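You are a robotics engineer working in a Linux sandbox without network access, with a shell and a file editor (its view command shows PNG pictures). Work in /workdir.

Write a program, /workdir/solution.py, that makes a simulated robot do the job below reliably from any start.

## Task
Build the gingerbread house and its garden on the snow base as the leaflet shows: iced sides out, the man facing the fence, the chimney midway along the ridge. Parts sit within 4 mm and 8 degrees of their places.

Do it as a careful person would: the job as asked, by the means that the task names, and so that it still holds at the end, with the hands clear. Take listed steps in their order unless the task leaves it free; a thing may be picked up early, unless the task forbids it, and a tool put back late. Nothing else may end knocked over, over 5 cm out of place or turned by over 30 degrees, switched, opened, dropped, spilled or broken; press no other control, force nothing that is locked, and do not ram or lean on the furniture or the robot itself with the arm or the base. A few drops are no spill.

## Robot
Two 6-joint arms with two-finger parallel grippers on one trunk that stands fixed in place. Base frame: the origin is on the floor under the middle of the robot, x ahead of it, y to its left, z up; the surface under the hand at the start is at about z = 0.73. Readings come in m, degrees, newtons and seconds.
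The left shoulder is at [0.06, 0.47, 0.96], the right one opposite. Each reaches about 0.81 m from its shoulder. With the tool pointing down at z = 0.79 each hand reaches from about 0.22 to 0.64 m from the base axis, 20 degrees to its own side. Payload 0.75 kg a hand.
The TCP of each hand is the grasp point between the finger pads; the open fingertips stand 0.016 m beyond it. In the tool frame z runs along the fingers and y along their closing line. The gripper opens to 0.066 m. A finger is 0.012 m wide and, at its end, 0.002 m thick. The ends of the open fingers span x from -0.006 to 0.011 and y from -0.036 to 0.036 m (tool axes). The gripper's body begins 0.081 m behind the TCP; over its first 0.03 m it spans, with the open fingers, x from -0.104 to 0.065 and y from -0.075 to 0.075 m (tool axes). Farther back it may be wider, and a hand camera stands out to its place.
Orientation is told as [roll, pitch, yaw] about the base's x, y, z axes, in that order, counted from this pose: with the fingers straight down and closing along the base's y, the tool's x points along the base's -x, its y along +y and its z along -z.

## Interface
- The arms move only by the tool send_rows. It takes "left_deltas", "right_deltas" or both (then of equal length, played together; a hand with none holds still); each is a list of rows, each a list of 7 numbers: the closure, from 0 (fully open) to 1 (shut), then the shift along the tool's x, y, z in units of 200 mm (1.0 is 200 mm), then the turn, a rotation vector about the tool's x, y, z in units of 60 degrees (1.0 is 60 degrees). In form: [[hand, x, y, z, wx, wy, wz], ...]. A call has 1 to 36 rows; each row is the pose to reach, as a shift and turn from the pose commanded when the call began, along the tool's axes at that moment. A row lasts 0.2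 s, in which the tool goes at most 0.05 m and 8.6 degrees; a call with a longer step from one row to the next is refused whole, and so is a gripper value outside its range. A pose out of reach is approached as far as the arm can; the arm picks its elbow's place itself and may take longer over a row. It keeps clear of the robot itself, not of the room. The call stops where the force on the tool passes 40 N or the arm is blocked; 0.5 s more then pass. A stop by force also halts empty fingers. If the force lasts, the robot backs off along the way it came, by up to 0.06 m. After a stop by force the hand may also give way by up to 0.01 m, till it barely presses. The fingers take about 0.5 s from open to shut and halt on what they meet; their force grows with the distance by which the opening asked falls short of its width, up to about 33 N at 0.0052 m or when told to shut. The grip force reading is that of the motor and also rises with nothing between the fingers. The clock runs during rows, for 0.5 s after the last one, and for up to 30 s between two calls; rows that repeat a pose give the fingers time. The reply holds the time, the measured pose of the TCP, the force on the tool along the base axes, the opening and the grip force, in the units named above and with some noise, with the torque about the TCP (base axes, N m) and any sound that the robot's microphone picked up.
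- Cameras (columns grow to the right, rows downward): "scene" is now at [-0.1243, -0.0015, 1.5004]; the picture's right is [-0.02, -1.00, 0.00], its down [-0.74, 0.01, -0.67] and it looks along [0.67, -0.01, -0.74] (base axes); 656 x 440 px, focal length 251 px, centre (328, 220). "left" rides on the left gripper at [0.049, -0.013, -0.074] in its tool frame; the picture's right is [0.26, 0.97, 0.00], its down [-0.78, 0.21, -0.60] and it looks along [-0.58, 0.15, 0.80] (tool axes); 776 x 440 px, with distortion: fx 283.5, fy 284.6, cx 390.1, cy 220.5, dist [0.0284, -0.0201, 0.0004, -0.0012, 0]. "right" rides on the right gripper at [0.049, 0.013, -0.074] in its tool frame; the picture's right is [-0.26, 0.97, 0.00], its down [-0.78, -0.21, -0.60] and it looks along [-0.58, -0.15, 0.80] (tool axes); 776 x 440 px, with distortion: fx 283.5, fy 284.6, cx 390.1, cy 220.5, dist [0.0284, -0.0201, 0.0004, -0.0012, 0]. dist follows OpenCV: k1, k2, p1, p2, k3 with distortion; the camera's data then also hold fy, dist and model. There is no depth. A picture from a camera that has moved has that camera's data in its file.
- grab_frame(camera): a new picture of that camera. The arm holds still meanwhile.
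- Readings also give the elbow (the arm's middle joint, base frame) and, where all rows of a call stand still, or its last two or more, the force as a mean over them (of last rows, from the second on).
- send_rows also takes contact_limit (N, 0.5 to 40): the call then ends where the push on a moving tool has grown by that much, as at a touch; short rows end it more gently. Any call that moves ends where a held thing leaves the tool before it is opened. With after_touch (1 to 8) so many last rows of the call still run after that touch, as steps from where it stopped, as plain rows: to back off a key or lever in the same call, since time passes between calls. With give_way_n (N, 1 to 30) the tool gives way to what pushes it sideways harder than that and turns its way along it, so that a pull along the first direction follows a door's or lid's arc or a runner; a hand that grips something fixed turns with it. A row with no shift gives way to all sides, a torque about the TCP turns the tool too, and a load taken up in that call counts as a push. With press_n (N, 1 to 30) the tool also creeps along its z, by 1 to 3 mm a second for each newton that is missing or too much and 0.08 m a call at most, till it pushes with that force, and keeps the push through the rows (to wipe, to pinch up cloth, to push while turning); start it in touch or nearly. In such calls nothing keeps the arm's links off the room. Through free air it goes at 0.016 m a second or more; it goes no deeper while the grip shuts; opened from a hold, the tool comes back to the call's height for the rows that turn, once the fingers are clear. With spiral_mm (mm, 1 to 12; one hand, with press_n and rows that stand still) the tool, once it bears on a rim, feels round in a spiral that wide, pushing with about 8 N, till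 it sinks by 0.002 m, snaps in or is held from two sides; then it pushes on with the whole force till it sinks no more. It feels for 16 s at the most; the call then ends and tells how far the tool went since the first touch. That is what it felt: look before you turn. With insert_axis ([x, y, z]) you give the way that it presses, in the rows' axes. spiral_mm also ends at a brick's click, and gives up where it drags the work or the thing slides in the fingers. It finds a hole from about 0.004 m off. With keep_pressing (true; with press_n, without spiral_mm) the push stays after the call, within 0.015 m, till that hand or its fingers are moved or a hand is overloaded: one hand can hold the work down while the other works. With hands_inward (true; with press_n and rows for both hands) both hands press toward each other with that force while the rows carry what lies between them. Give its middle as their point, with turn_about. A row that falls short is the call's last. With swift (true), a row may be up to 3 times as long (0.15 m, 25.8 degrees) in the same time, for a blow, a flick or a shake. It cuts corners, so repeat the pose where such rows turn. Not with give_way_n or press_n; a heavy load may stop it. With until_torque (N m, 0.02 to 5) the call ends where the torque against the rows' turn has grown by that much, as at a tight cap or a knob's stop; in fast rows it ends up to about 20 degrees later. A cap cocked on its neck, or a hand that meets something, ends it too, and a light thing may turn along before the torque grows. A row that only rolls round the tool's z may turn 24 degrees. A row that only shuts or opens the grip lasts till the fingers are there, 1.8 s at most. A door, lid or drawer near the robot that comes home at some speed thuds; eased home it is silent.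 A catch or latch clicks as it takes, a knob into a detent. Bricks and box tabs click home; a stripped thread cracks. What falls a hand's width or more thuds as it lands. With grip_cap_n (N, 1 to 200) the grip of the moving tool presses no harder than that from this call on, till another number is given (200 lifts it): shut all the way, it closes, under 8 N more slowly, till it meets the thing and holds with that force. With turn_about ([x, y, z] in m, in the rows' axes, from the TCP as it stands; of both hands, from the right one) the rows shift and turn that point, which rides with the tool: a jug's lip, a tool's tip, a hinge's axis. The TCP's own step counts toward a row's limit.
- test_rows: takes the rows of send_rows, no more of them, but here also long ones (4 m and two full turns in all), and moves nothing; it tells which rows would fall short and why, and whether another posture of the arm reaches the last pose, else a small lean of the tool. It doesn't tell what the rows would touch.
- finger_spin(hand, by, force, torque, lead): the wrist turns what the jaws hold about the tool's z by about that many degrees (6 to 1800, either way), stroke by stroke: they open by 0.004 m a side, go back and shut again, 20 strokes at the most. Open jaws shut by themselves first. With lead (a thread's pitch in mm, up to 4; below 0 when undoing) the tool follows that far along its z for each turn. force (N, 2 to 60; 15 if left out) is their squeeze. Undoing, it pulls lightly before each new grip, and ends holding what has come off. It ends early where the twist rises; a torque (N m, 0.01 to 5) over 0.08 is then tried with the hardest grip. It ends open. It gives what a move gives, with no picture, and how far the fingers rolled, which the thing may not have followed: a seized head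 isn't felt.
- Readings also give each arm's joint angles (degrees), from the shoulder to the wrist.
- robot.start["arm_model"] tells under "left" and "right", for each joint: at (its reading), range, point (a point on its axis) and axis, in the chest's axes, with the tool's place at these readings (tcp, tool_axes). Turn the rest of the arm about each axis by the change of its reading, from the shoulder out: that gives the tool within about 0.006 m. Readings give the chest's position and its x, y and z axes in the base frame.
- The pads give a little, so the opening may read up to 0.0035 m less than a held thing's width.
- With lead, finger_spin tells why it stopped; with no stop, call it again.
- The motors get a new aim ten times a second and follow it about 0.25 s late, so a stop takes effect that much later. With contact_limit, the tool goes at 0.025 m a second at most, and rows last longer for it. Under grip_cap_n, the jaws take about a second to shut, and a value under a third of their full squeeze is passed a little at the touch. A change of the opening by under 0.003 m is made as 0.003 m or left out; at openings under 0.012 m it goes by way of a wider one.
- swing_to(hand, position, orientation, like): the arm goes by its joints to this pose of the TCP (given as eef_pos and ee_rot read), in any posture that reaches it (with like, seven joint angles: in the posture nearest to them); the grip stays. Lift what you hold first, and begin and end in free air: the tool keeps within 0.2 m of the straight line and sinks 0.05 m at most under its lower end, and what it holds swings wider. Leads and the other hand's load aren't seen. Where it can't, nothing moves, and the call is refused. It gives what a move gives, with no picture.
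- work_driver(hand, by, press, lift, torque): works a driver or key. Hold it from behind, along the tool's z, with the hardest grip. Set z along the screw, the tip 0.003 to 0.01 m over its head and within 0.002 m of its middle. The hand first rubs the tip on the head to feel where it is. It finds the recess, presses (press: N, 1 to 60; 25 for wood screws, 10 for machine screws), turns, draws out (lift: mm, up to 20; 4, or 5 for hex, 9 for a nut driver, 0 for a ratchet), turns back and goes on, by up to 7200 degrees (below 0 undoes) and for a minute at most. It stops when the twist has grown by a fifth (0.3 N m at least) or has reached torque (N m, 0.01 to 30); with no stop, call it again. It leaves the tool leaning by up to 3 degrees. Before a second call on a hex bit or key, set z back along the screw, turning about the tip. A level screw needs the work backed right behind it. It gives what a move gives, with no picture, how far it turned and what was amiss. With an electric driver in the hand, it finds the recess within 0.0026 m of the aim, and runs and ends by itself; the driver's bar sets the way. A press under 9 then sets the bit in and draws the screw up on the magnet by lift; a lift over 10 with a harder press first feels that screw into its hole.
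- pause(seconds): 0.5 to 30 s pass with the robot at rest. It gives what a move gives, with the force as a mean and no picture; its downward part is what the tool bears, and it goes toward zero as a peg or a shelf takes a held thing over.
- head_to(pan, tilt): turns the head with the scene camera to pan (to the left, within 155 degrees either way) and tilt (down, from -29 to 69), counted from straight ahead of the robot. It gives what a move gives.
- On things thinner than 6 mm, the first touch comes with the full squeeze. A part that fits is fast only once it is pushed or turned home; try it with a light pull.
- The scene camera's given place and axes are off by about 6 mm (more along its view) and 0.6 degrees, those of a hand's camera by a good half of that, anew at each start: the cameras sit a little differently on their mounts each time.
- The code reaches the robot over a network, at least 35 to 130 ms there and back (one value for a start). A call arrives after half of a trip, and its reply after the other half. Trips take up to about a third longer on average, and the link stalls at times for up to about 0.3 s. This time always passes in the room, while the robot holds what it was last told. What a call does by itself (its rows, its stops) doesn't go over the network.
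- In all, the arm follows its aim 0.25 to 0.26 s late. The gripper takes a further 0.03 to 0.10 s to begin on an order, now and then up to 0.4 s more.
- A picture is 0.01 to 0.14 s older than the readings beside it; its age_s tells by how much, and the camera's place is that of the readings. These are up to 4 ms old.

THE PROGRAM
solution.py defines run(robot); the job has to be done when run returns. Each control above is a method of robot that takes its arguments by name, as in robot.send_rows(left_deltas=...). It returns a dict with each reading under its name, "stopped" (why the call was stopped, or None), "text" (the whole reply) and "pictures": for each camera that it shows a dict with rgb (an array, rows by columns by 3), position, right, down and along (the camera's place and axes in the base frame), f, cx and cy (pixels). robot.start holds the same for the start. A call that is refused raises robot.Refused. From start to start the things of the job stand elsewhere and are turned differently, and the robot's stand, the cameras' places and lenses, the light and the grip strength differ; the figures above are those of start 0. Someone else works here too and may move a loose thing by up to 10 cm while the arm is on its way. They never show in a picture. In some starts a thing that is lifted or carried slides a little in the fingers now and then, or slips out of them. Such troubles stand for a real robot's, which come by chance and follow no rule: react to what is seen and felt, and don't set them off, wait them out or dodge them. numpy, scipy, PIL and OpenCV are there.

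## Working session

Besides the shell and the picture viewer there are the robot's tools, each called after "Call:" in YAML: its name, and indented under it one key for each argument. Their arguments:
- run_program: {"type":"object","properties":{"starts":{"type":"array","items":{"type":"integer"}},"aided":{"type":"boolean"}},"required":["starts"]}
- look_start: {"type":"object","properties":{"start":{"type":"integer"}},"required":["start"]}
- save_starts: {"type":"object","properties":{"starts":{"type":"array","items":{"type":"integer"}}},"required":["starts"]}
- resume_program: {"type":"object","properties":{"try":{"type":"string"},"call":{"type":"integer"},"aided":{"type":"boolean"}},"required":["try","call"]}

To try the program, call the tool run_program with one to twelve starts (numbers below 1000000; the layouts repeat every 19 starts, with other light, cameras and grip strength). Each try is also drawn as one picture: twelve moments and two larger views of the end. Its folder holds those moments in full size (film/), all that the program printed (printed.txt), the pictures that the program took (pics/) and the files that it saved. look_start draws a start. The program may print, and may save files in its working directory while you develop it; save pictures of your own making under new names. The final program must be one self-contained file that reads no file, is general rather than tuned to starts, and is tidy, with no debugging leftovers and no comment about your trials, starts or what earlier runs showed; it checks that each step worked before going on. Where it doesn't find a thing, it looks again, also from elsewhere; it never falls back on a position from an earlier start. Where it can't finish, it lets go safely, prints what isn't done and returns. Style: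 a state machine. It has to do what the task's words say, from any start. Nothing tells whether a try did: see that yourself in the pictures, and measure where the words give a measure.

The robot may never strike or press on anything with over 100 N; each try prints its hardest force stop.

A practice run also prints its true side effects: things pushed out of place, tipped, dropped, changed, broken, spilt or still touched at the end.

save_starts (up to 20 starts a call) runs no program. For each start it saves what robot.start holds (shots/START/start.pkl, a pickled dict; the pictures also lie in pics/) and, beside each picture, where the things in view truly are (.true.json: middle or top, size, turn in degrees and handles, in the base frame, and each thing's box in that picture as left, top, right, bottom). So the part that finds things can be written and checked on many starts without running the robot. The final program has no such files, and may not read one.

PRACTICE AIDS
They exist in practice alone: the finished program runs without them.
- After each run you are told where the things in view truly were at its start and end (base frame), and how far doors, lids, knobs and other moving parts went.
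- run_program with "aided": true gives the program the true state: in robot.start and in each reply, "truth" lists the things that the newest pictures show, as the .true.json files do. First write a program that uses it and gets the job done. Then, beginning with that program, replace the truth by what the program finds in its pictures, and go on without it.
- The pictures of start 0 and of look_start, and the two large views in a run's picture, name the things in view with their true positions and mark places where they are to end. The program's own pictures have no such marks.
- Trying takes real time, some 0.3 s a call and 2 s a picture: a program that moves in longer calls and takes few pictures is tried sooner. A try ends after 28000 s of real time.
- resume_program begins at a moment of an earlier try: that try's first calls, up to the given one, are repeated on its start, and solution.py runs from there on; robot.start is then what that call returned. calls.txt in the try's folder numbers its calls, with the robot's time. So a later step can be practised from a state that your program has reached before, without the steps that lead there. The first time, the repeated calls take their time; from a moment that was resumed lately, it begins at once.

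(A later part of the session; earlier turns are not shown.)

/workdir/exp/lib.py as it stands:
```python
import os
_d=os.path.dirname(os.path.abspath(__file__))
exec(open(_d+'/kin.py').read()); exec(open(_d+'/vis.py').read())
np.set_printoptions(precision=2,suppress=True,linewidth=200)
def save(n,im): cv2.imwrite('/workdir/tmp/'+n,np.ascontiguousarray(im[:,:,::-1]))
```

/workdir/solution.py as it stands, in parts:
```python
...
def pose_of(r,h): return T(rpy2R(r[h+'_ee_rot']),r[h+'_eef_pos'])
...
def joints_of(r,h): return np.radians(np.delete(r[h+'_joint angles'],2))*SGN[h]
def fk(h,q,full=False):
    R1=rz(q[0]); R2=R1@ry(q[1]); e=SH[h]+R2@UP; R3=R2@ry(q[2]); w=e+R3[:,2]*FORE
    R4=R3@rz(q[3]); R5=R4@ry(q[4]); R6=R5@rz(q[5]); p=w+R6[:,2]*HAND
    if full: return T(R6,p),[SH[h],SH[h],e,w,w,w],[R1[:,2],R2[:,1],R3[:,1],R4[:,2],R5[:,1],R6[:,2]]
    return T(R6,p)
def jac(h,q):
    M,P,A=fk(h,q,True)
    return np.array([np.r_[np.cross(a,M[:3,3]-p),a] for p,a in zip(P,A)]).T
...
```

Call:
run_program:
  starts: [1,2,3]
  aided: true

```text
start 1: the program ran to its end; ended at 239 s after 152 calls; force stops 0; side effects: none; picture: runs/008_start1/film.png
truly, at the start (base frame, m): snow base middle [0.52, 0.006, 0.746], turned -64.0 degrees; gingerbread side wall middle [0.407, 0.335, 0.776], turned -90.0 degrees; gingerbread side wall middle [0.459, 0.335, 0.776], turned -90.0 degrees; gingerbread front gable middle [0.667, 0.335, 0.797], turned -90.0 degrees; gingerbread back gable middle [0.615, 0.335, 0.797], turned -90.0 degrees; gingerbread roof panel middle [0.511, 0.335, 0.784], turned -90.0 degrees; gingerbread roof panel middle [0.563, 0.335, 0.784], turned -90.0 degrees; gingerbread chimney middle [0.617, -0.325, 0.773], turned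 -90.0 degrees; forked tree half middle [0.482, -0.235, 0.771], turned -90.0 degrees; pointed tree half middle [0.547, -0.235, 0.774], turned -90.0 degrees; forked tree half middle [0.482, -0.325, 0.771], turned -90.0 degrees; pointed tree half middle [0.547, -0.325, 0.774], turned -90.0 degrees; gingerbread fence middle [0.417, -0.231, 0.76], turned -90.0 degrees; gingerbread fence middle [0.417, -0.329, 0.76], turned -90.0 degrees; gingerbread man middle [0.612, -0.223, 0.771], turned -90.0 degrees; red lollipop middle [0.689, -0.209, 0.741], turned 91.0 degrees
truly, at the end (base frame, m): snow base middle [0.52, 0.006, 0.746], turned -64.0 degrees; gingerbread side wall middle [0.407, 0.335, 0.776], turned -90.0 degrees; gingerbread side wall middle [0.459, 0.335, 0.776], turned -90.0 degrees; gingerbread front gable middle [0.667, 0.335, 0.797], turned -90.0 degrees; gingerbread back gable middle [0.615, 0.335, 0.797], turned -90.0 degrees; gingerbread roof panel middle [0.511, 0.335, 0.784], turned -90.0 degrees; gingerbread roof panel middle [0.563, 0.335, 0.784], turned -90.0 degrees; gingerbread chimney middle [0.617, -0.325, 0.773], turned -90.0 degrees; forked tree half middle [0.482, -0.235, 0.771], turned -90.0 degrees; pointed tree half middle [0.547, -0.235, 0.774], turned -90.0 degrees; forked tree half middle [0.482, -0.325, 0.771], turned -90.0 degrees; pointed tree half middle [0.547, -0.325, 0.774], turned -90.0 degrees; gingerbread fence middle [0.417, -0.231, 0.76], turned -90.0 degrees; gingerbread fence middle [0.417, -0.329, 0.76], turned -90.0 degrees; gingerbread man middle [0.612, -0.223, 0.771], turned -90.0 degrees; red lollipop middle [0.689, -0.209, 0.741], turned 91.0 degrees

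start 2: the program ran to its end; ended at 244 s after 152 calls; force stops 0; side effects: none; picture: runs/008_start2/film.png
truly, at the start (base frame, m): snow base middle [0.449, -0.002, 0.746], turned -117.0 degrees; gingerbread side wall middle [0.357, 0.335, 0.776], turned -90.0 degrees; gingerbread side wall middle [0.409, 0.335, 0.776], turned -90.0 degrees; gingerbread front gable middle [0.617, 0.335, 0.797], turned -90.0 degrees; gingerbread back gable middle [0.565, 0.335, 0.797], turned -90.0 degrees; gingerbread roof panel middle [0.461, 0.335, 0.784], turned -90.0 degrees; gingerbread roof panel middle [0.513, 0.335, 0.784], turned -90.0 degrees; gingerbread chimney middle [0.567, -0.325, 0.773], turned -90.0 degrees; forked tree half middle [0.432, -0.235, 0.771], turned -90.0 degrees; pointed tree half middle [0.497, -0.235, 0.774], turned -90.0 degrees; forked tree half middle [0.432, -0.325, 0.771], turned -90.0 degrees; pointed tree half middle [0.497, -0.325, 0.774], turned -90.0 degrees; gingerbread fence middle [0.367, -0.231, 0.76], turned -90.0 degrees; gingerbread fence middle [0.367, -0.329, 0.76], turned -90.0 degrees; gingerbread man middle [0.562, -0.223, 0.771], turned -90.0 degrees; red lollipop middle [0.629, -0.315, 0.772], turned -90.0 degrees
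truly, at the end (base frame, m): snow base middle [0.449, -0.002, 0.746], turned -117.0 degrees; gingerbread side wall middle [0.357, 0.335, 0.776], turned -90.0 degrees; gingerbread side wall middle [0.409, 0.335, 0.776], turned -90.0 degrees; gingerbread front gable middle [0.617, 0.335, 0.797], turned -90.0 degrees; gingerbread back gable middle [0.565, 0.335, 0.797], turned -90.0 degrees; gingerbread roof panel middle [0.461, 0.335, 0.784], turned -90.0 degrees; gingerbread roof panel middle [0.513, 0.335, 0.784], turned -90.0 degrees; gingerbread chimney middle [0.567, -0.325, 0.773], turned -90.0 degrees; forked tree half middle [0.432, -0.235, 0.771], turned -90.0 degrees; pointed tree half middle [0.497, -0.235, 0.774], turned -90.0 degrees; forked tree half middle [0.432, -0.325, 0.771], turned -90.0 degrees; pointed tree half middle [0.497, -0.325, 0.774], turned -90.0 degrees; gingerbread fence middle [0.367, -0.231, 0.76], turned -90.0 degrees; gingerbread fence middle [0.367, -0.329, 0.76], turned -90.0 degrees; gingerbread man middle [0.562, -0.223, 0.771], turned -90.0 degrees; red lollipop middle [0.629, -0.315, 0.772], turned -90.0 degrees

start 3: the program ran to its end; ended at 240 s after 152 calls; force stops 0; side effects: none; picture: runs/008_start3/film.png
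truly, at the start (base frame, m): snow base middle [0.546, 0.036, 0.746], turned 90.0 degrees; gingerbread side wall middle [0.409, 0.327, 0.776], turned -90.0 degrees; gingerbread side wall middle [0.461, 0.327, 0.776], turned -90.0 degrees; gingerbread front gable middle [0.669, 0.327, 0.797], turned -90.0 degrees; gingerbread back gable middle [0.617, 0.327, 0.797], turned -90.0 degrees; gingerbread roof panel middle [0.513, 0.327, 0.784], turned -90.0 degrees; gingerbread roof panel middle [0.565, 0.327, 0.784], turned -90.0 degrees; gingerbread chimney middle [0.617, -0.333, 0.773], turned -90.0 degrees; forked tree half middle [0.482, -0.243, 0.771], turned -90.0 degrees; pointed tree half middle [0.547, -0.243, 0.774], turned -90.0 degrees; forked tree half middle [0.482, -0.333, 0.771], turned -90.0 degrees; pointed tree half middle [0.547, -0.333, 0.774], turned -90.0 degrees; gingerbread fence middle [0.417, -0.239, 0.76], turned -90.0 degrees; gingerbread fence middle [0.417, -0.337, 0.76], turned -90.0 degrees; gingerbread man middle [0.612, -0.231, 0.771], turned -90.0 degrees; red lollipop middle [0.679, -0.323, 0.772], turned -90.0 degrees
truly, at the end (base frame, m): snow base middle [0.546, 0.036, 0.746], turned 90.0 degrees; gingerbread side wall middle [0.409, 0.327, 0.776], turned -90.0 degrees; gingerbread side wall middle [0.461, 0.327, 0.776], turned -90.0 degrees; gingerbread front gable middle [0.669, 0.327, 0.797], turned -90.0 degrees; gingerbread back gable middle [0.617, 0.327, 0.797], turned -90.0 degrees; gingerbread roof panel middle [0.513, 0.327, 0.784], turned -90.0 degrees; gingerbread roof panel middle [0.565, 0.327, 0.784], turned -90.0 degrees; gingerbread chimney middle [0.617, -0.333, 0.773], turned -90.0 degrees; forked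 tree half middle [0.482, -0.243, 0.771], turned -90.0 degrees; pointed tree half middle [0.547, -0.243, 0.774], turned -90.0 degrees; forked tree half middle [0.482, -0.333, 0.771], turned -90.0 degrees; pointed tree half middle [0.547, -0.333, 0.774], turned -90.0 degrees; gingerbread fence middle [0.417, -0.239, 0.76], turned -90.0 degrees; gingerbread fence middle [0.417, -0.337, 0.76], turned -90.0 degrees; gingerbread man middle [0.612, -0.231, 0.771], turned -90.0 degrees; red lollipop middle [0.679, -0.323, 0.772], turned -90.0 degrees
```

```bash
ls /workdir/runs
```

```text
002_start14
003_start14
004_start14
005_start14
006_start14
007_start14
008_start1
008_start2
008_start3
```

```bash
cd /workdir; stat -c '%y %n' runs/008_*/{solution.py,log.pkl,film.png} runs/007_*/{solution.py,log.pkl}; cat > exp/lag.py <<'EOF'
import sys; sys.path.insert(0,'exp')
from lib import *
def qread(r,h):
    q=joints_of(r,h); M=pose_of(r,h); J=jac(h,q); F=fk(h,q)
    e=np.r_[M[:3,3]-F[:3,3],Rot.from_matrix(M[:3,:3]@F[:3,:3].T).as_rotvec()]; w=np.r_[[1/1e-4]*3,[1/np.radians(.05)]*3]
    A=np.vstack([J*w[:,None],np.eye(6)/np.radians(.04)]); return q+np.linalg.lstsq(A,np.r_[e*w,np.zeros(6)],rcond=None)[0]
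def levers(h,q):
    M,Pp,A=fk(h,q,True); u=np.array([np.cos(q[0]),np.sin(q[0]),0]); e=(Pp[2]-Pp[1])@u; w=(Pp[3]-Pp[1])@u; t=(M[:3,3]-Pp[1])@u
    return e,w-e,t-w
if __name__=='__main__':
  for st in (1,2,3):
    L=pickle.load(open(f'runs/008_start{st}/log.pkl','rb'))
    for h in ('left','right'):
        qc=np.array([p[h][-1] for _,p,r in L]); q=np.array([qread(r,h) for _,p,r in L]); tag=np.array([str(t) for t,_,_ in L])
        lag=np.degrees(qc-q)[1:]; d=np.degrees(np.diff(q,axis=0)); lv=np.array([levers(h,x) for x in q])[1:]; tg=tag[1:]
        out=[]
        for j in range(6):
            for s in (1,-1):
                m=(d[:,j]*s>0.4)&(tg!='far'); out.append('%5.2f±%.2f'%(lag[m,j].mean(),lag[m,j].std()))
        print(st,h[0],' '.join(out)); 
        print('   hold drift',abs(d[tg=='hold']).mean(0), 'lever range',(lv[:,0]+lv[:,1]).min().round(2),(lv[:,0]+lv[:,1]).max().round(2))
        for j in (1,2):
          for s in (1,-1):
            m=(d[:,j]*s>0.4)&(tg!='far'); tq=(lv@[1,.7,.15]) if j==1 else lv@[0,.7,.15]
            c=np.polyfit(tq[m],lag[m,j],1); print('      j',j,s,c,(lag[m,j]-np.polyval(c,tq[m])).std().round(2),end=';')
        print()
EOF
python3 exp/lag.py
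```

```text
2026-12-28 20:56:03.951340510 +0000 runs/008_start1/solution.py
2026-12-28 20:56:04.193537063 +0000 runs/008_start2/solution.py
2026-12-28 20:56:04.085182385 +0000 runs/008_start3/solution.py
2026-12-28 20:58:39.108185567 +0000 runs/008_start1/log.pkl
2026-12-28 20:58:40.067683304 +0000 runs/008_start2/log.pkl
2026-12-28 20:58:44.383683486 +0000 runs/008_start3/log.pkl
1970-01-01 00:00:00.000000000 +0000 runs/008_start1/film.png
1970-01-01 00:00:00.000000000 +0000 runs/008_start2/film.png
1970-01-01 00:00:00.000000000 +0000 runs/008_start3/film.png
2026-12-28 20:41:10.553648942 +0000 runs/007_start14/solution.py
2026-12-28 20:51:41.183665636 +0000 runs/007_start14/log.pkl
1 l  0.11±0.10 -0.14±0.07 -0.27±0.22 -1.61±0.35 -0.05±0.28 -0.85±0.23  0.27±0.23 -0.06±0.20  0.12±0.18 -0.21±0.22  0.09±0.25 -0.15±0.23
   hold drift [0.01 0.02 0.05 0.02 0.03 0.02] lever range 0.28 0.59
      j 1 1 [-1.77  0.32] 0.15;      j 1 -1 [-3.76 -0.45] 0.13;      j 2 1 [-10.95   2.05] 0.26;      j 2 -1 [ 3.44 -1.52] 0.23;
1 r  0.14±0.10 -0.09±0.10 -0.20±0.14 -1.61±0.35 -0.07±0.13 -0.80±0.12  0.08±0.22 -0.24±0.23  0.07±0.16 -0.28±0.15  0.17±0.24 -0.10±0.28
   hold drift [0.01 0.03 0.05 0.02 0.04 0.03] lever range 0.25 0.51
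      j 1 1 [-1.18  0.15] 0.11;      j 1 -1 [-4.66 -0.19] 0.08;      j 2 1 [ 2.23 -0.5 ] 0.13;      j 2 -1 [ 4.58 -1.7 ] 0.11;
2 l  0.09±0.10 -0.14±0.12 -0.27±0.20 -1.55±0.31 -0.19±0.36 -0.81±0.31  0.26±0.17 -0.10±0.18  0.24±0.24 -0.13±0.25  0.07±0.18 -0.18±0.23
   hold drift [0.02 0.05 0.05 0.04 0.04 0.02] lever range 0.28 0.58
      j 1 1 [-1.38  0.2 ] 0.15;      j 1 -1 [-2.92 -0.62] 0.17;      j 2 1 [-16.72   3.01] 0.32;      j 2 -1 [ 0.69 -0.94] 0.31;
2 r  0.09±0.09 -0.08±0.10 -0.22±0.14 -1.62±0.36 -0.01±0.21 -0.90±0.17  0.08±0.19 -0.23±0.25  0.13±0.18 -0.29±0.20  0.08±0.22 -0.03±0.25
   hold drift [0.01 0.03 0.05 0.04 0.03 0.04] lever range 0.25 0.51
      j 1 1 [-1.15  0.13] 0.11;      j 1 -1 [-4.37 -0.26] 0.13;      j 2 1 [-4.49  0.86] 0.2;      j 2 -1 [ 4.26 -1.74] 0.16;
3 l  0.14±0.09 -0.18±0.11 -0.36±0.42 -1.52±0.38 -0.16±0.30 -0.71±0.28  0.27±0.18 -0.11±0.22  0.14±0.23 -0.17±0.21  0.11±0.23 -0.13±0.24
   hold drift [0.02 0.03 0.06 0.04 0.04 0.04] lever range 0.28 0.58
      j 1 1 [-2.57  0.51] 0.34;      j 1 -1 [-3.54 -0.38] 0.2;      j 2 1 [-5.42  0.88] 0.3;      j 2 -1 [ 3.89 -1.47] 0.28;
3 r  0.18±0.12 -0.10±0.14 -0.21±0.14 -1.54±0.30 -0.07±0.19 -0.93±0.21  0.04±0.18 -0.27±0.25  0.14±0.20 -0.21±0.21  0.11±0.25  0.05±0.31
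   hold drift [0.01 0.03 0.06 0.05 0.03 0.05] lever range 0.25 0.51
      j 1 1 [-0.96  0.08] 0.12;      j 1 -1 [-3.68 -0.4 ] 0.12;      j 2 1 [-1.36  0.2 ] 0.19;      j 2 -1 [-3.58 -0.23] 0.21;
```

```bash
cd /workdir && ls -la && cat exp/kin.py && cat exp/arm.py
```

```text
total 56
drwxr-xr-x  9 agent agent 4096 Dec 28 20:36 .
drwxr-xr-x 22 root  root  4096 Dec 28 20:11 ..
-rw-r--r--  1 agent agent  313 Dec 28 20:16 dump.py
drwxr-xr-x  2 agent agent 4096 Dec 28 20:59 exp
-rw-r--r--  1 agent agent  706 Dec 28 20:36 mont.py
drwxr-xr-x  2 agent agent 4096 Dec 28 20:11 pics
drwxr-xr-x 11 agent agent 4096 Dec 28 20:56 runs
drwxr-xr-x 21 agent agent 4096 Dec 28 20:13 shots
-rw-r--r--  1 agent agent 5281 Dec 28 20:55 solution.py
drwxr-xr-x  2 agent agent 4096 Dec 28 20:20 src
drwxr-xr-x  3 agent agent 4096 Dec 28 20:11 start0
drwxr-xr-x  2 agent agent 4096 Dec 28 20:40 tmp
import numpy as np, pickle, time
from scipy.spatial.transform import Rotation as Rot
R0=np.diag([-1.,1,-1])
def rx(a): c,s=np.cos(a),np.sin(a); return np.array([[1,0,0],[0,c,-s],[0,s,c]])
def ry(a): c,s=np.cos(a),np.sin(a); return np.array([[c,0,s],[0,1,0],[-s,0,c]])
def rz(a): c,s=np.cos(a),np.sin(a); return np.array([[c,-s,0],[s,c,0],[0,0,1]])
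def T(R=np.eye(3),p=(0,0,0)):
    M=np.eye(4); M[:3,:3]=R; M[:3,3]=p; return M
def inv(M): return T(M[:3,:3].T,-M[:3,:3].T@M[:3,3])
def rpy2R(o): return Rot.from_euler('xyz',o,degrees=True).as_matrix()@R0
def R2rpy(R): return Rot.from_matrix(R@R0).as_euler('xyz',degrees=True)
def pose_of(r,h): return T(rpy2R(r[h+'_ee_rot']),r[h+'_eef_pos'])
SH={'left':np.array([0.06,0.47,0.96]),'right':np.array([0.06,-0.47,0.96])}
SGN={'left':np.array([-1,1,1,-1,1,-1.]),'right':np.array([1,1,1,1,1,1.])}
UP=np.array([0.05955,0,0.3]); FORE=0.3; HAND=0.1997
def joints_of(r,h): return np.radians(np.delete(r[h+'_joint angles'],2))*SGN[h]
def fk(h,q,full=False):
    R1=rz(q[0]); R2=R1@ry(q[1]); e=SH[h]+R2@UP; R3=R2@ry(q[2]); w=e+R3[:,2]*FORE
    R4=R3@rz(q[3]); R5=R4@ry(q[4]); R6=R5@rz(q[5]); p=w+R6[:,2]*HAND
    if full: return T(R6,p),[SH[h],SH[h],e,w,w,w],[R1[:,2],R2[:,1],R3[:,1],R4[:,2],R5[:,1],R6[:,2]]
    return T(R6,p)
def jac(h,q):
    M,P,A=fk(h,q,True)
    return np.array([np.r_[np.cross(a,M[:3,3]-p),a] for p,a in zip(P,A)]).T
def ik(h,M):
    w=M[:3,3]-M[:3,2]*HAND-SH[h]; q0=np.arctan2(w[1],w[0]); r=np.hypot(w[0],w[1]); d=np.linalg.norm(w)
    L=np.linalg.norm(UP); a0=np.arctan2(UP[0],UP[2])
    c=(d*d-L*L-FORE**2)/(2*L*FORE)
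    if abs(c)>1: return None
    b=np.arccos(c); q2=b+a0
    q1=np.arctan2(r,w[2])-np.arctan2(FORE*np.sin(b),L+FORE*np.cos(b))-a0
    W=(rz(q0)@ry(q1+q2)).T@M[:3,:3]
    q4=np.arccos(np.clip(W[2,2],-1,1)); q3=np.arctan2(W[1,2],W[0,2]); q5=np.arctan2(W[2,1],-W[2,0])
    return np.array([q0,q1,q2,q3,q4,q5])
def row(c,A,B):
    D=inv(A)@B
    return [float(c)]+list(map(float,D[:3,3]/0.2))+list(map(float,Rot.from_matrix(D[:3,:3]).as_rotvec()/np.radians(60)))
def interp(A,B,s):
    rv=Rot.from_matrix(A[:3,:3].T@B[:3,:3]).as_rotvec()
    return T(A[:3,:3]@Rot.from_rotvec(rv*s).as_matrix(),A[:3,3]+(B[:3,3]-A[:3,3])*s)
def cam_of(p): return T(np.array([p['right'],p['down'],p['along']]).T,p['position'])
class Arm:
    def __init__(s,robot,h,log):
        s.robot=robot; s.h=h; s.cmd=None; s.c=0; s.log=log; s.r=robot.start
    def swing(s,M):
        s.r=s.robot.swing_to(hand=s.h,position=list(map(float,M[:3,3])),orientation=list(map(float,R2rpy(M[:3,:3])))); s.cmd=M
    def send(s,Ms,c=None,**kw):
        if c is not None: s.c=c
        for i in range(0,len(Ms),36):
            s.r=s.robot.send_rows(**{s.h+'_deltas':[row(s.c,s.cmd,M) for M in Ms[i:i+36]]},**kw); s.cmd=Ms[i:i+36][-1]
            if s.r['stopped']: print('STOP',s.r['stopped'])
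        return s.r
    def go(s,M,c=None,v=0.03,hold=1,**kw):
        n=int(max(np.linalg.norm(M[:3,3]-s.cmd[:3,3])/v,np.degrees(Rot.from_matrix(s.cmd[:3,:3].T@M[:3,:3]).magnitude())/7))+1
        return s.send([interp(s.cmd,M,(i+1)/n) for i in range(n)]+[M]*hold,c,**kw)
    def goj(s,M,c=None,hold=2):
        a=ik(s.h,s.cmd); b=ik(s.h,M); n=int(max(np.degrees(abs(a-b))[:3].sum()/4,np.degrees(abs(a-b)).sum()/8))+1
        return s.send([fk(s.h,a+(b-a)*(i+1)/n) for i in range(n)]+[M]*hold,c)
    def fine(s,M,n=2):
        q=ik(s.h,M)
        for k in range(n):
            s.send([fk(s.h,ik(s.h,s.cmd)+q-ik(s.h,s.pose()))]*2)
    def pose(s): return pose_of(s.r,s.h)
    def shot(s,tag):
        g=s.robot.grab_frame(camera=s.h)
        s.log.append(dict(tag=tag,h=s.h,cmd=s.cmd,pic=g['pictures'][s.h],truth=g.get('truth'),r={k:v for k,v in s.r.items() if k not in('pictures','text','truth')}))
        return g['pictures'][s.h]
def P(p,o): return T(rpy2R(o),p)
```

```bash
cd /workdir && cat exp/vis.py exp/lib.py exp/basefit.py exp/lag.py exp/dry.py; ls exp runs shots/0 shots/0/pics
```

```text
import cv2
def project(pic,pc):
    x=pc[...,0]/pc[...,2]; y=pc[...,1]/pc[...,2]
    if 'dist' in pic:
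        k1,k2,p1,p2,k3=pic['dist']; r2=np.minimum(x*x+y*y,3.2); g=1+k1*r2+k2*r2*r2+k3*r2**3
        x,y=x*g+2*p1*x*y+p2*(r2+2*x*x),y*g+p1*(r2+2*y*y)+2*p2*x*y
    return np.stack([pic['f']*x+pic['cx'],pic.get('fy',pic['f'])*y+pic['cy']],-1)
def xf(M,p): return p@M[:3,:3].T+M[:3,3]
def rectify(pic,CO,ext,res,plane='xy',off=0):
    us=np.arange(ext[0],ext[1],res); vs=np.arange(ext[3],ext[2],-res); U,V=np.meshgrid(us,vs)
    p=np.stack([U,V,U*0+off],-1) if plane=='xy' else np.stack([U,U*0+off,V],-1)
    pc=xf(CO,p); uv=project(pic,pc).astype(np.float32); uv[pc[...,2]<0.01]=-10
    return cv2.remap(pic['rgb'],uv[...,0],uv[...,1],cv2.INTER_CUBIC)
def grid(im,ext,res,step=0.01):
    im=np.ascontiguousarray(im); o=im.copy()
    for u in np.arange(np.ceil(ext[0]/step)*step,ext[1],step):
        x=int(round((u-ext[0])/res)); cv2.line(o,(x,0),(x,9999),(0,255,255),1)
        cv2.putText(im,'%d'%round(u*1e3),(x+2,12),0,0.4,(255,255,0),1); cv2.putText(o,'%d'%round(u*1e3),(x+2,12),0,0.4,(255,255,0),1)
    for v in np.arange(np.ceil(ext[2]/step)*step,ext[3],step):
        y=int(round((ext[3]-v)/res)); cv2.line(o,(0,y),(9999,y),(0,255,255),1)
        cv2.putText(im,'%d'%round(v*1e3),(2,y-2),0,0.4,(255,255,0),1); cv2.putText(o,'%d'%round(v*1e3),(2,y-2),0,0.4,(255,255,0),1)
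    return cv2.addWeighted(im,0.7,o,0.3,0)
import os
_d=os.path.dirname(os.path.abspath(__file__))
exec(open(_d+'/kin.py').read()); exec(open(_d+'/vis.py').read())
np.set_printoptions(precision=2,suppress=True,linewidth=200)
def save(n,im): cv2.imwrite('/workdir/tmp/'+n,np.ascontiguousarray(im[:,:,::-1]))
import sys; sys.path.insert(0,'exp')
from lib import *
from scipy.optimize import least_squares
from scipy.ndimage import gaussian_filter1d
L=pickle.load(open('runs/006_start14/log.pkl','rb'))[:13]
B=T(rz(np.radians(27)),[0.464,0.005,0.754])
names='W D wx wy wl w tx ty tl mx my ml fx fy fl rx ry rr d0 dd dx dr'.split()
p0=np.array([138,112,45,35,53,7.8,103,-40,30,-36,-52,19.5,57,-94,45,108,70,8,-22,19,2,7.])
def model(p):
    d=dict(zip(names,p)); P=[];N=[];K=[]
    def rect(cx,cy,a,b,sgn,k,m=1.0,n=(10,3)):
        na,nb=n
        for s in (-1,1):
            for u in np.linspace(-a+m,a-m,na): P.append((cx+u,cy+s*b));N.append((0,s*sgn));K.append(k)
            for u in np.linspace(-b+m,b-m,nb): P.append((cx+s*a,cy+u));N.append((s*sgn,0));K.append(k)
    def circ(cx,cy,r):
        for a in np.linspace(0,2*np.pi,12,endpoint=False): P.append((cx+r*np.cos(a),cy+r*np.sin(a)));N.append((np.cos(a),np.sin(a)));K.append(2)
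    rect(0,0,d['W'],d['D'],-1,0,18,(30,24))
    for s in (-1,1):
        rect(s*d['wx'],d['wy'],d['w']/2,d['wl']/2,1,1,1.5,(3,12)); rect(s*d['tx'],d['ty'],d['tl']/2,d['w']/2,1,1,1.5); rect(s*d['fx'],d['fy'],d['fl']/2,d['w']/2,1,1,1.5)
        circ(s*d['rx'],d['ry'],d['rr'])
    rect(d['mx'],d['my'],d['ml']/2,d['w']/2,1,1,1.5,(6,3))
    for i in range(5): circ(d['dx']*(-1)**i,d['d0']-i*d['dd'],d['dr'])
    z=np.zeros((len(P),1))
    return np.c_[P,z]*1e-3,np.c_[N,z],np.array(K)
def measure(pic,CO,P,N,span):
    uv=project(pic,xf(CO,P)); t=project(pic,xf(CO,P+1e-4*np.cross(N,[0,0,1])))-uv; n=np.c_[-t[:,1],t[:,0]]; n/=np.linalg.norm(n,axis=1)[:,None]
    n*=np.sign(((project(pic,xf(CO,P+1e-4*N))-uv)*n).sum(1))[:,None]
    s=np.arange(-span-2,span+2.01,0.25); g=uv[:,None]+s[None,:,None]*n[:,None]
    G=cv2.remap(pic['rgb'][...,1].astype(np.float32),g[...,0].astype(np.float32),g[...,1].astype(np.float32),cv2.INTER_CUBIC)
    D=gaussian_filter1d(G,2,axis=1,order=1)*4; Dw=D*np.exp(-(s/span)**2*0.7); Dw[:,:8]=0; Dw[:,-8:]=0
    i=Dw.argmax(1); a=np.arange(len(P))
    for _ in range(3): i=np.clip(i+(D[a,np.minimum(i+1,len(s)-1)]>D[a,i])-(D[a,i-1]>D[a,i]),1,len(s)-2)
    off=s[i]+0.25*0.5*(D[a,i-1]-D[a,i+1])/np.minimum(D[a,i-1]-2*D[a,i]+D[a,i+1],-1e-6)
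    ok=(D[a,i]>6)&(G[:,-1]>85)&(abs(off)<span)&(uv[:,0]>4)&(uv[:,0]<772)&(uv[:,1]>4)&(uv[:,1]<436)&(xf(CO,P)[:,2]>0.03)
    return uv+off[:,None]*n,n,ok
def dT(x): return T(Rot.from_rotvec(x[3:]).as_matrix(),x[:3])
COs=[]
P,N,K=model(p0)
for e in L:
    pic=e['pic']; best=None
    for dx in (-.01,0,.01):
      for dy in (-.012,-.004,.004):
        CO=inv(cam_of(pic))@B@T(p=[dx,dy,0])
        for span in (12,8,5,3,2):
            m,n,ok=measure(pic,CO,P,N,span)
            f=lambda x:((project(pic,xf(CO@dT(x),P[ok]))-m[ok])*n[ok]).sum(1)
            r=least_squares(f,np.zeros(6),loss='cauchy',f_scale=span/4,x_scale=[1e-3]*3+[1e-2]*3); CO=CO@dT(r.x)
        sc=(abs(r.fun)<0.5).sum()
        if best is None or sc>best[0]: best=(sc,CO,ok.sum())
    COs.append(best[1]); print(best[0],best[2])
p=p0.copy()
for it in range(3):
    P,N,K=model(p); ms=[measure(e['pic'],CO,P,N,2) for e,CO in zip(L,COs)]
    def f(x):
        P=model(x[:len(p)])[0]
        return np.concatenate([((project(e['pic'],xf(CO@dT(x[len(p)+6*i:len(p)+6*i+6]),P[ok]))-m[ok])*n[ok]).sum(1) for i,(e,CO,(m,n,ok)) in enumerate(zip(L,COs,ms))]+[[(x[15]-108)*100]])
    r=least_squares(f,np.r_[p,np.zeros(6*len(L))],loss='cauchy',f_scale=0.3,x_scale=np.r_[p*0+1,([1e-3]*3+[1e-2]*3)*len(L)],max_nfev=15)
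    p=r.x[:len(p)]; COs=[CO@dT(r.x[len(p)+6*i:len(p)+6*i+6]) for i,CO in enumerate(COs)]
    print(dict(zip(names,p.round(2).tolist())),np.median(abs(r.fun)))
for e,CO in zip(L,COs):
    Ct=B@inv(CO); Cr=cam_of(e['pic']); print(e['h'],(Ct[:3,3]-Cr[:3,3])*1e3,np.degrees(Rot.from_matrix(Ct[:3,:3]@Cr[:3,:3].T).as_rotvec()),np.degrees(joints_of(e['r'],e['h'])))
pickle.dump(COs,open('tmp/COs.pkl','wb'))
ext=(-.15,.15,-.12,.12)
st=np.array([rectify(e['pic'],CO,ext,0.0002) for e,CO in zip(L,COs)]); save('m.png',grid(np.percentile(st,75,axis=0).astype(np.uint8),ext,0.0002,0.02))
import sys; sys.path.insert(0,'exp')
from lib import *
def qread(r,h):
    q=joints_of(r,h); M=pose_of(r,h); J=jac(h,q); F=fk(h,q)
    e=np.r_[M[:3,3]-F[:3,3],Rot.from_matrix(M[:3,:3]@F[:3,:3].T).as_rotvec()]; w=np.r_[[1/1e-4]*3,[1/np.radians(.05)]*3]
    A=np.vstack([J*w[:,None],np.eye(6)/np.radians(.04)]); return q+np.linalg.lstsq(A,np.r_[e*w,np.zeros(6)],rcond=None)[0]
def levers(h,q):
    M,Pp,A=fk(h,q,True); u=np.array([np.cos(q[0]),np.sin(q[0]),0]); e=(Pp[2]-Pp[1])@u; w=(Pp[3]-Pp[1])@u; t=(M[:3,3]-Pp[1])@u
    return e,w-e,t-w
if __name__=='__main__':
  for st in (1,2,3):
    L=pickle.load(open(f'runs/008_start{st}/log.pkl','rb'))
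    for h in ('left','right'):
        qc=np.array([p[h][-1] for _,p,r in L]); q=np.array([qread(r,h) for _,p,r in L]); tag=np.array([str(t) for t,_,_ in L])
        lag=np.degrees(qc-q)[1:]; d=np.degrees(np.diff(q,axis=0)); lv=np.array([levers(h,x) for x in q])[1:]; tg=tag[1:]
        out=[]
        for j in range(6):
            for s in (1,-1):
                m=(d[:,j]*s>0.4)&(tg!='far'); out.append('%5.2f±%.2f'%(lag[m,j].mean(),lag[m,j].std()))
        print(st,h[0],' '.join(out)); 
        print('   hold drift',abs(d[tg=='hold']).mean(0), 'lever range',(lv[:,0]+lv[:,1]).min().round(2),(lv[:,0]+lv[:,1]).max().round(2))
        for j in (1,2):
          for s in (1,-1):
            m=(d[:,j]*s>0.4)&(tg!='far'); tq=(lv@[1,.7,.15]) if j==1 else lv@[0,.7,.15]
            c=np.polyfit(tq[m],lag[m,j],1); print('      j',j,s,c,(lag[m,j]-np.polyval(c,tq[m])).std().round(2),end=';')
        print()
import numpy as np
src=open('/workdir/solution.py').read(); exec(src)
class Fake:
    start={}; 
    def __init__(s): s.cmd={}
    def rep(s):
        r={'stopped':None}
        for h,M in s.cmd.items():
            r[h+'_eef_pos']=M[:3,3]; r[h+'_ee_rot']=R2rpy(M[:3,:3]); r[h+'_opening']=0; r[h+'_gripper_force']=0; r[h+'_contact_force']=0
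        return r
    def swing_to(s,hand,position,orientation): s.cmd[hand]=P(position,orientation); return s.rep()
    def send_rows(s,**k):
        for h in ('left','right'):
            if h+'_deltas' in k:
                c=s.cmd[h]; prev=c
                for r in k[h+'_deltas']:
                    M=c@T(Rot.from_rotvec(np.array(r[4:])*np.radians(60)).as_matrix(),np.array(r[1:4])*.2); D=inv(prev)@M; prev=M
                    if np.linalg.norm(D[:3,3])>.05 or np.degrees(Rot.from_matrix(D[:3,:3]).magnitude())>8.6: print('STEP',h,np.linalg.norm(D[:3,3]),np.degrees(Rot.from_matrix(D[:3,:3]).magnitude()))
                s.cmd[h]=M; q=ik(h,M)
                if q is None or abs(np.degrees(q[5]))>172 or not 8<np.degrees(q[4])<125 or abs(np.degrees(q[3]))>170: print('RANGE',h,M[:3,3],None if q is None else np.degrees(q).round())
        return s.rep()
    def grab_frame(s,camera): return {'pictures':{camera:{}}}
import os; os.chdir('/workdir/tmp'); run(Fake())
exp:
arm.py
basefit.py
dry.py
e1.py
e2.py
e3.py
e4.py
faces.py
fingfit.py
kin.py
lag.py
lib.py
offs.py
vis.py

runs:
002_start14
003_start14
004_start14
005_start14
006_start14
007_start14
008_start1
008_start2
008_start3

shots/0:
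pics
start.pkl

shots/0/pics:
000_left.json
000_left.png
000_left.true.json
000_right.json
000_right.png
000_right.true.json
000_scene.json
000_scene.png
000_scene.true.json
```

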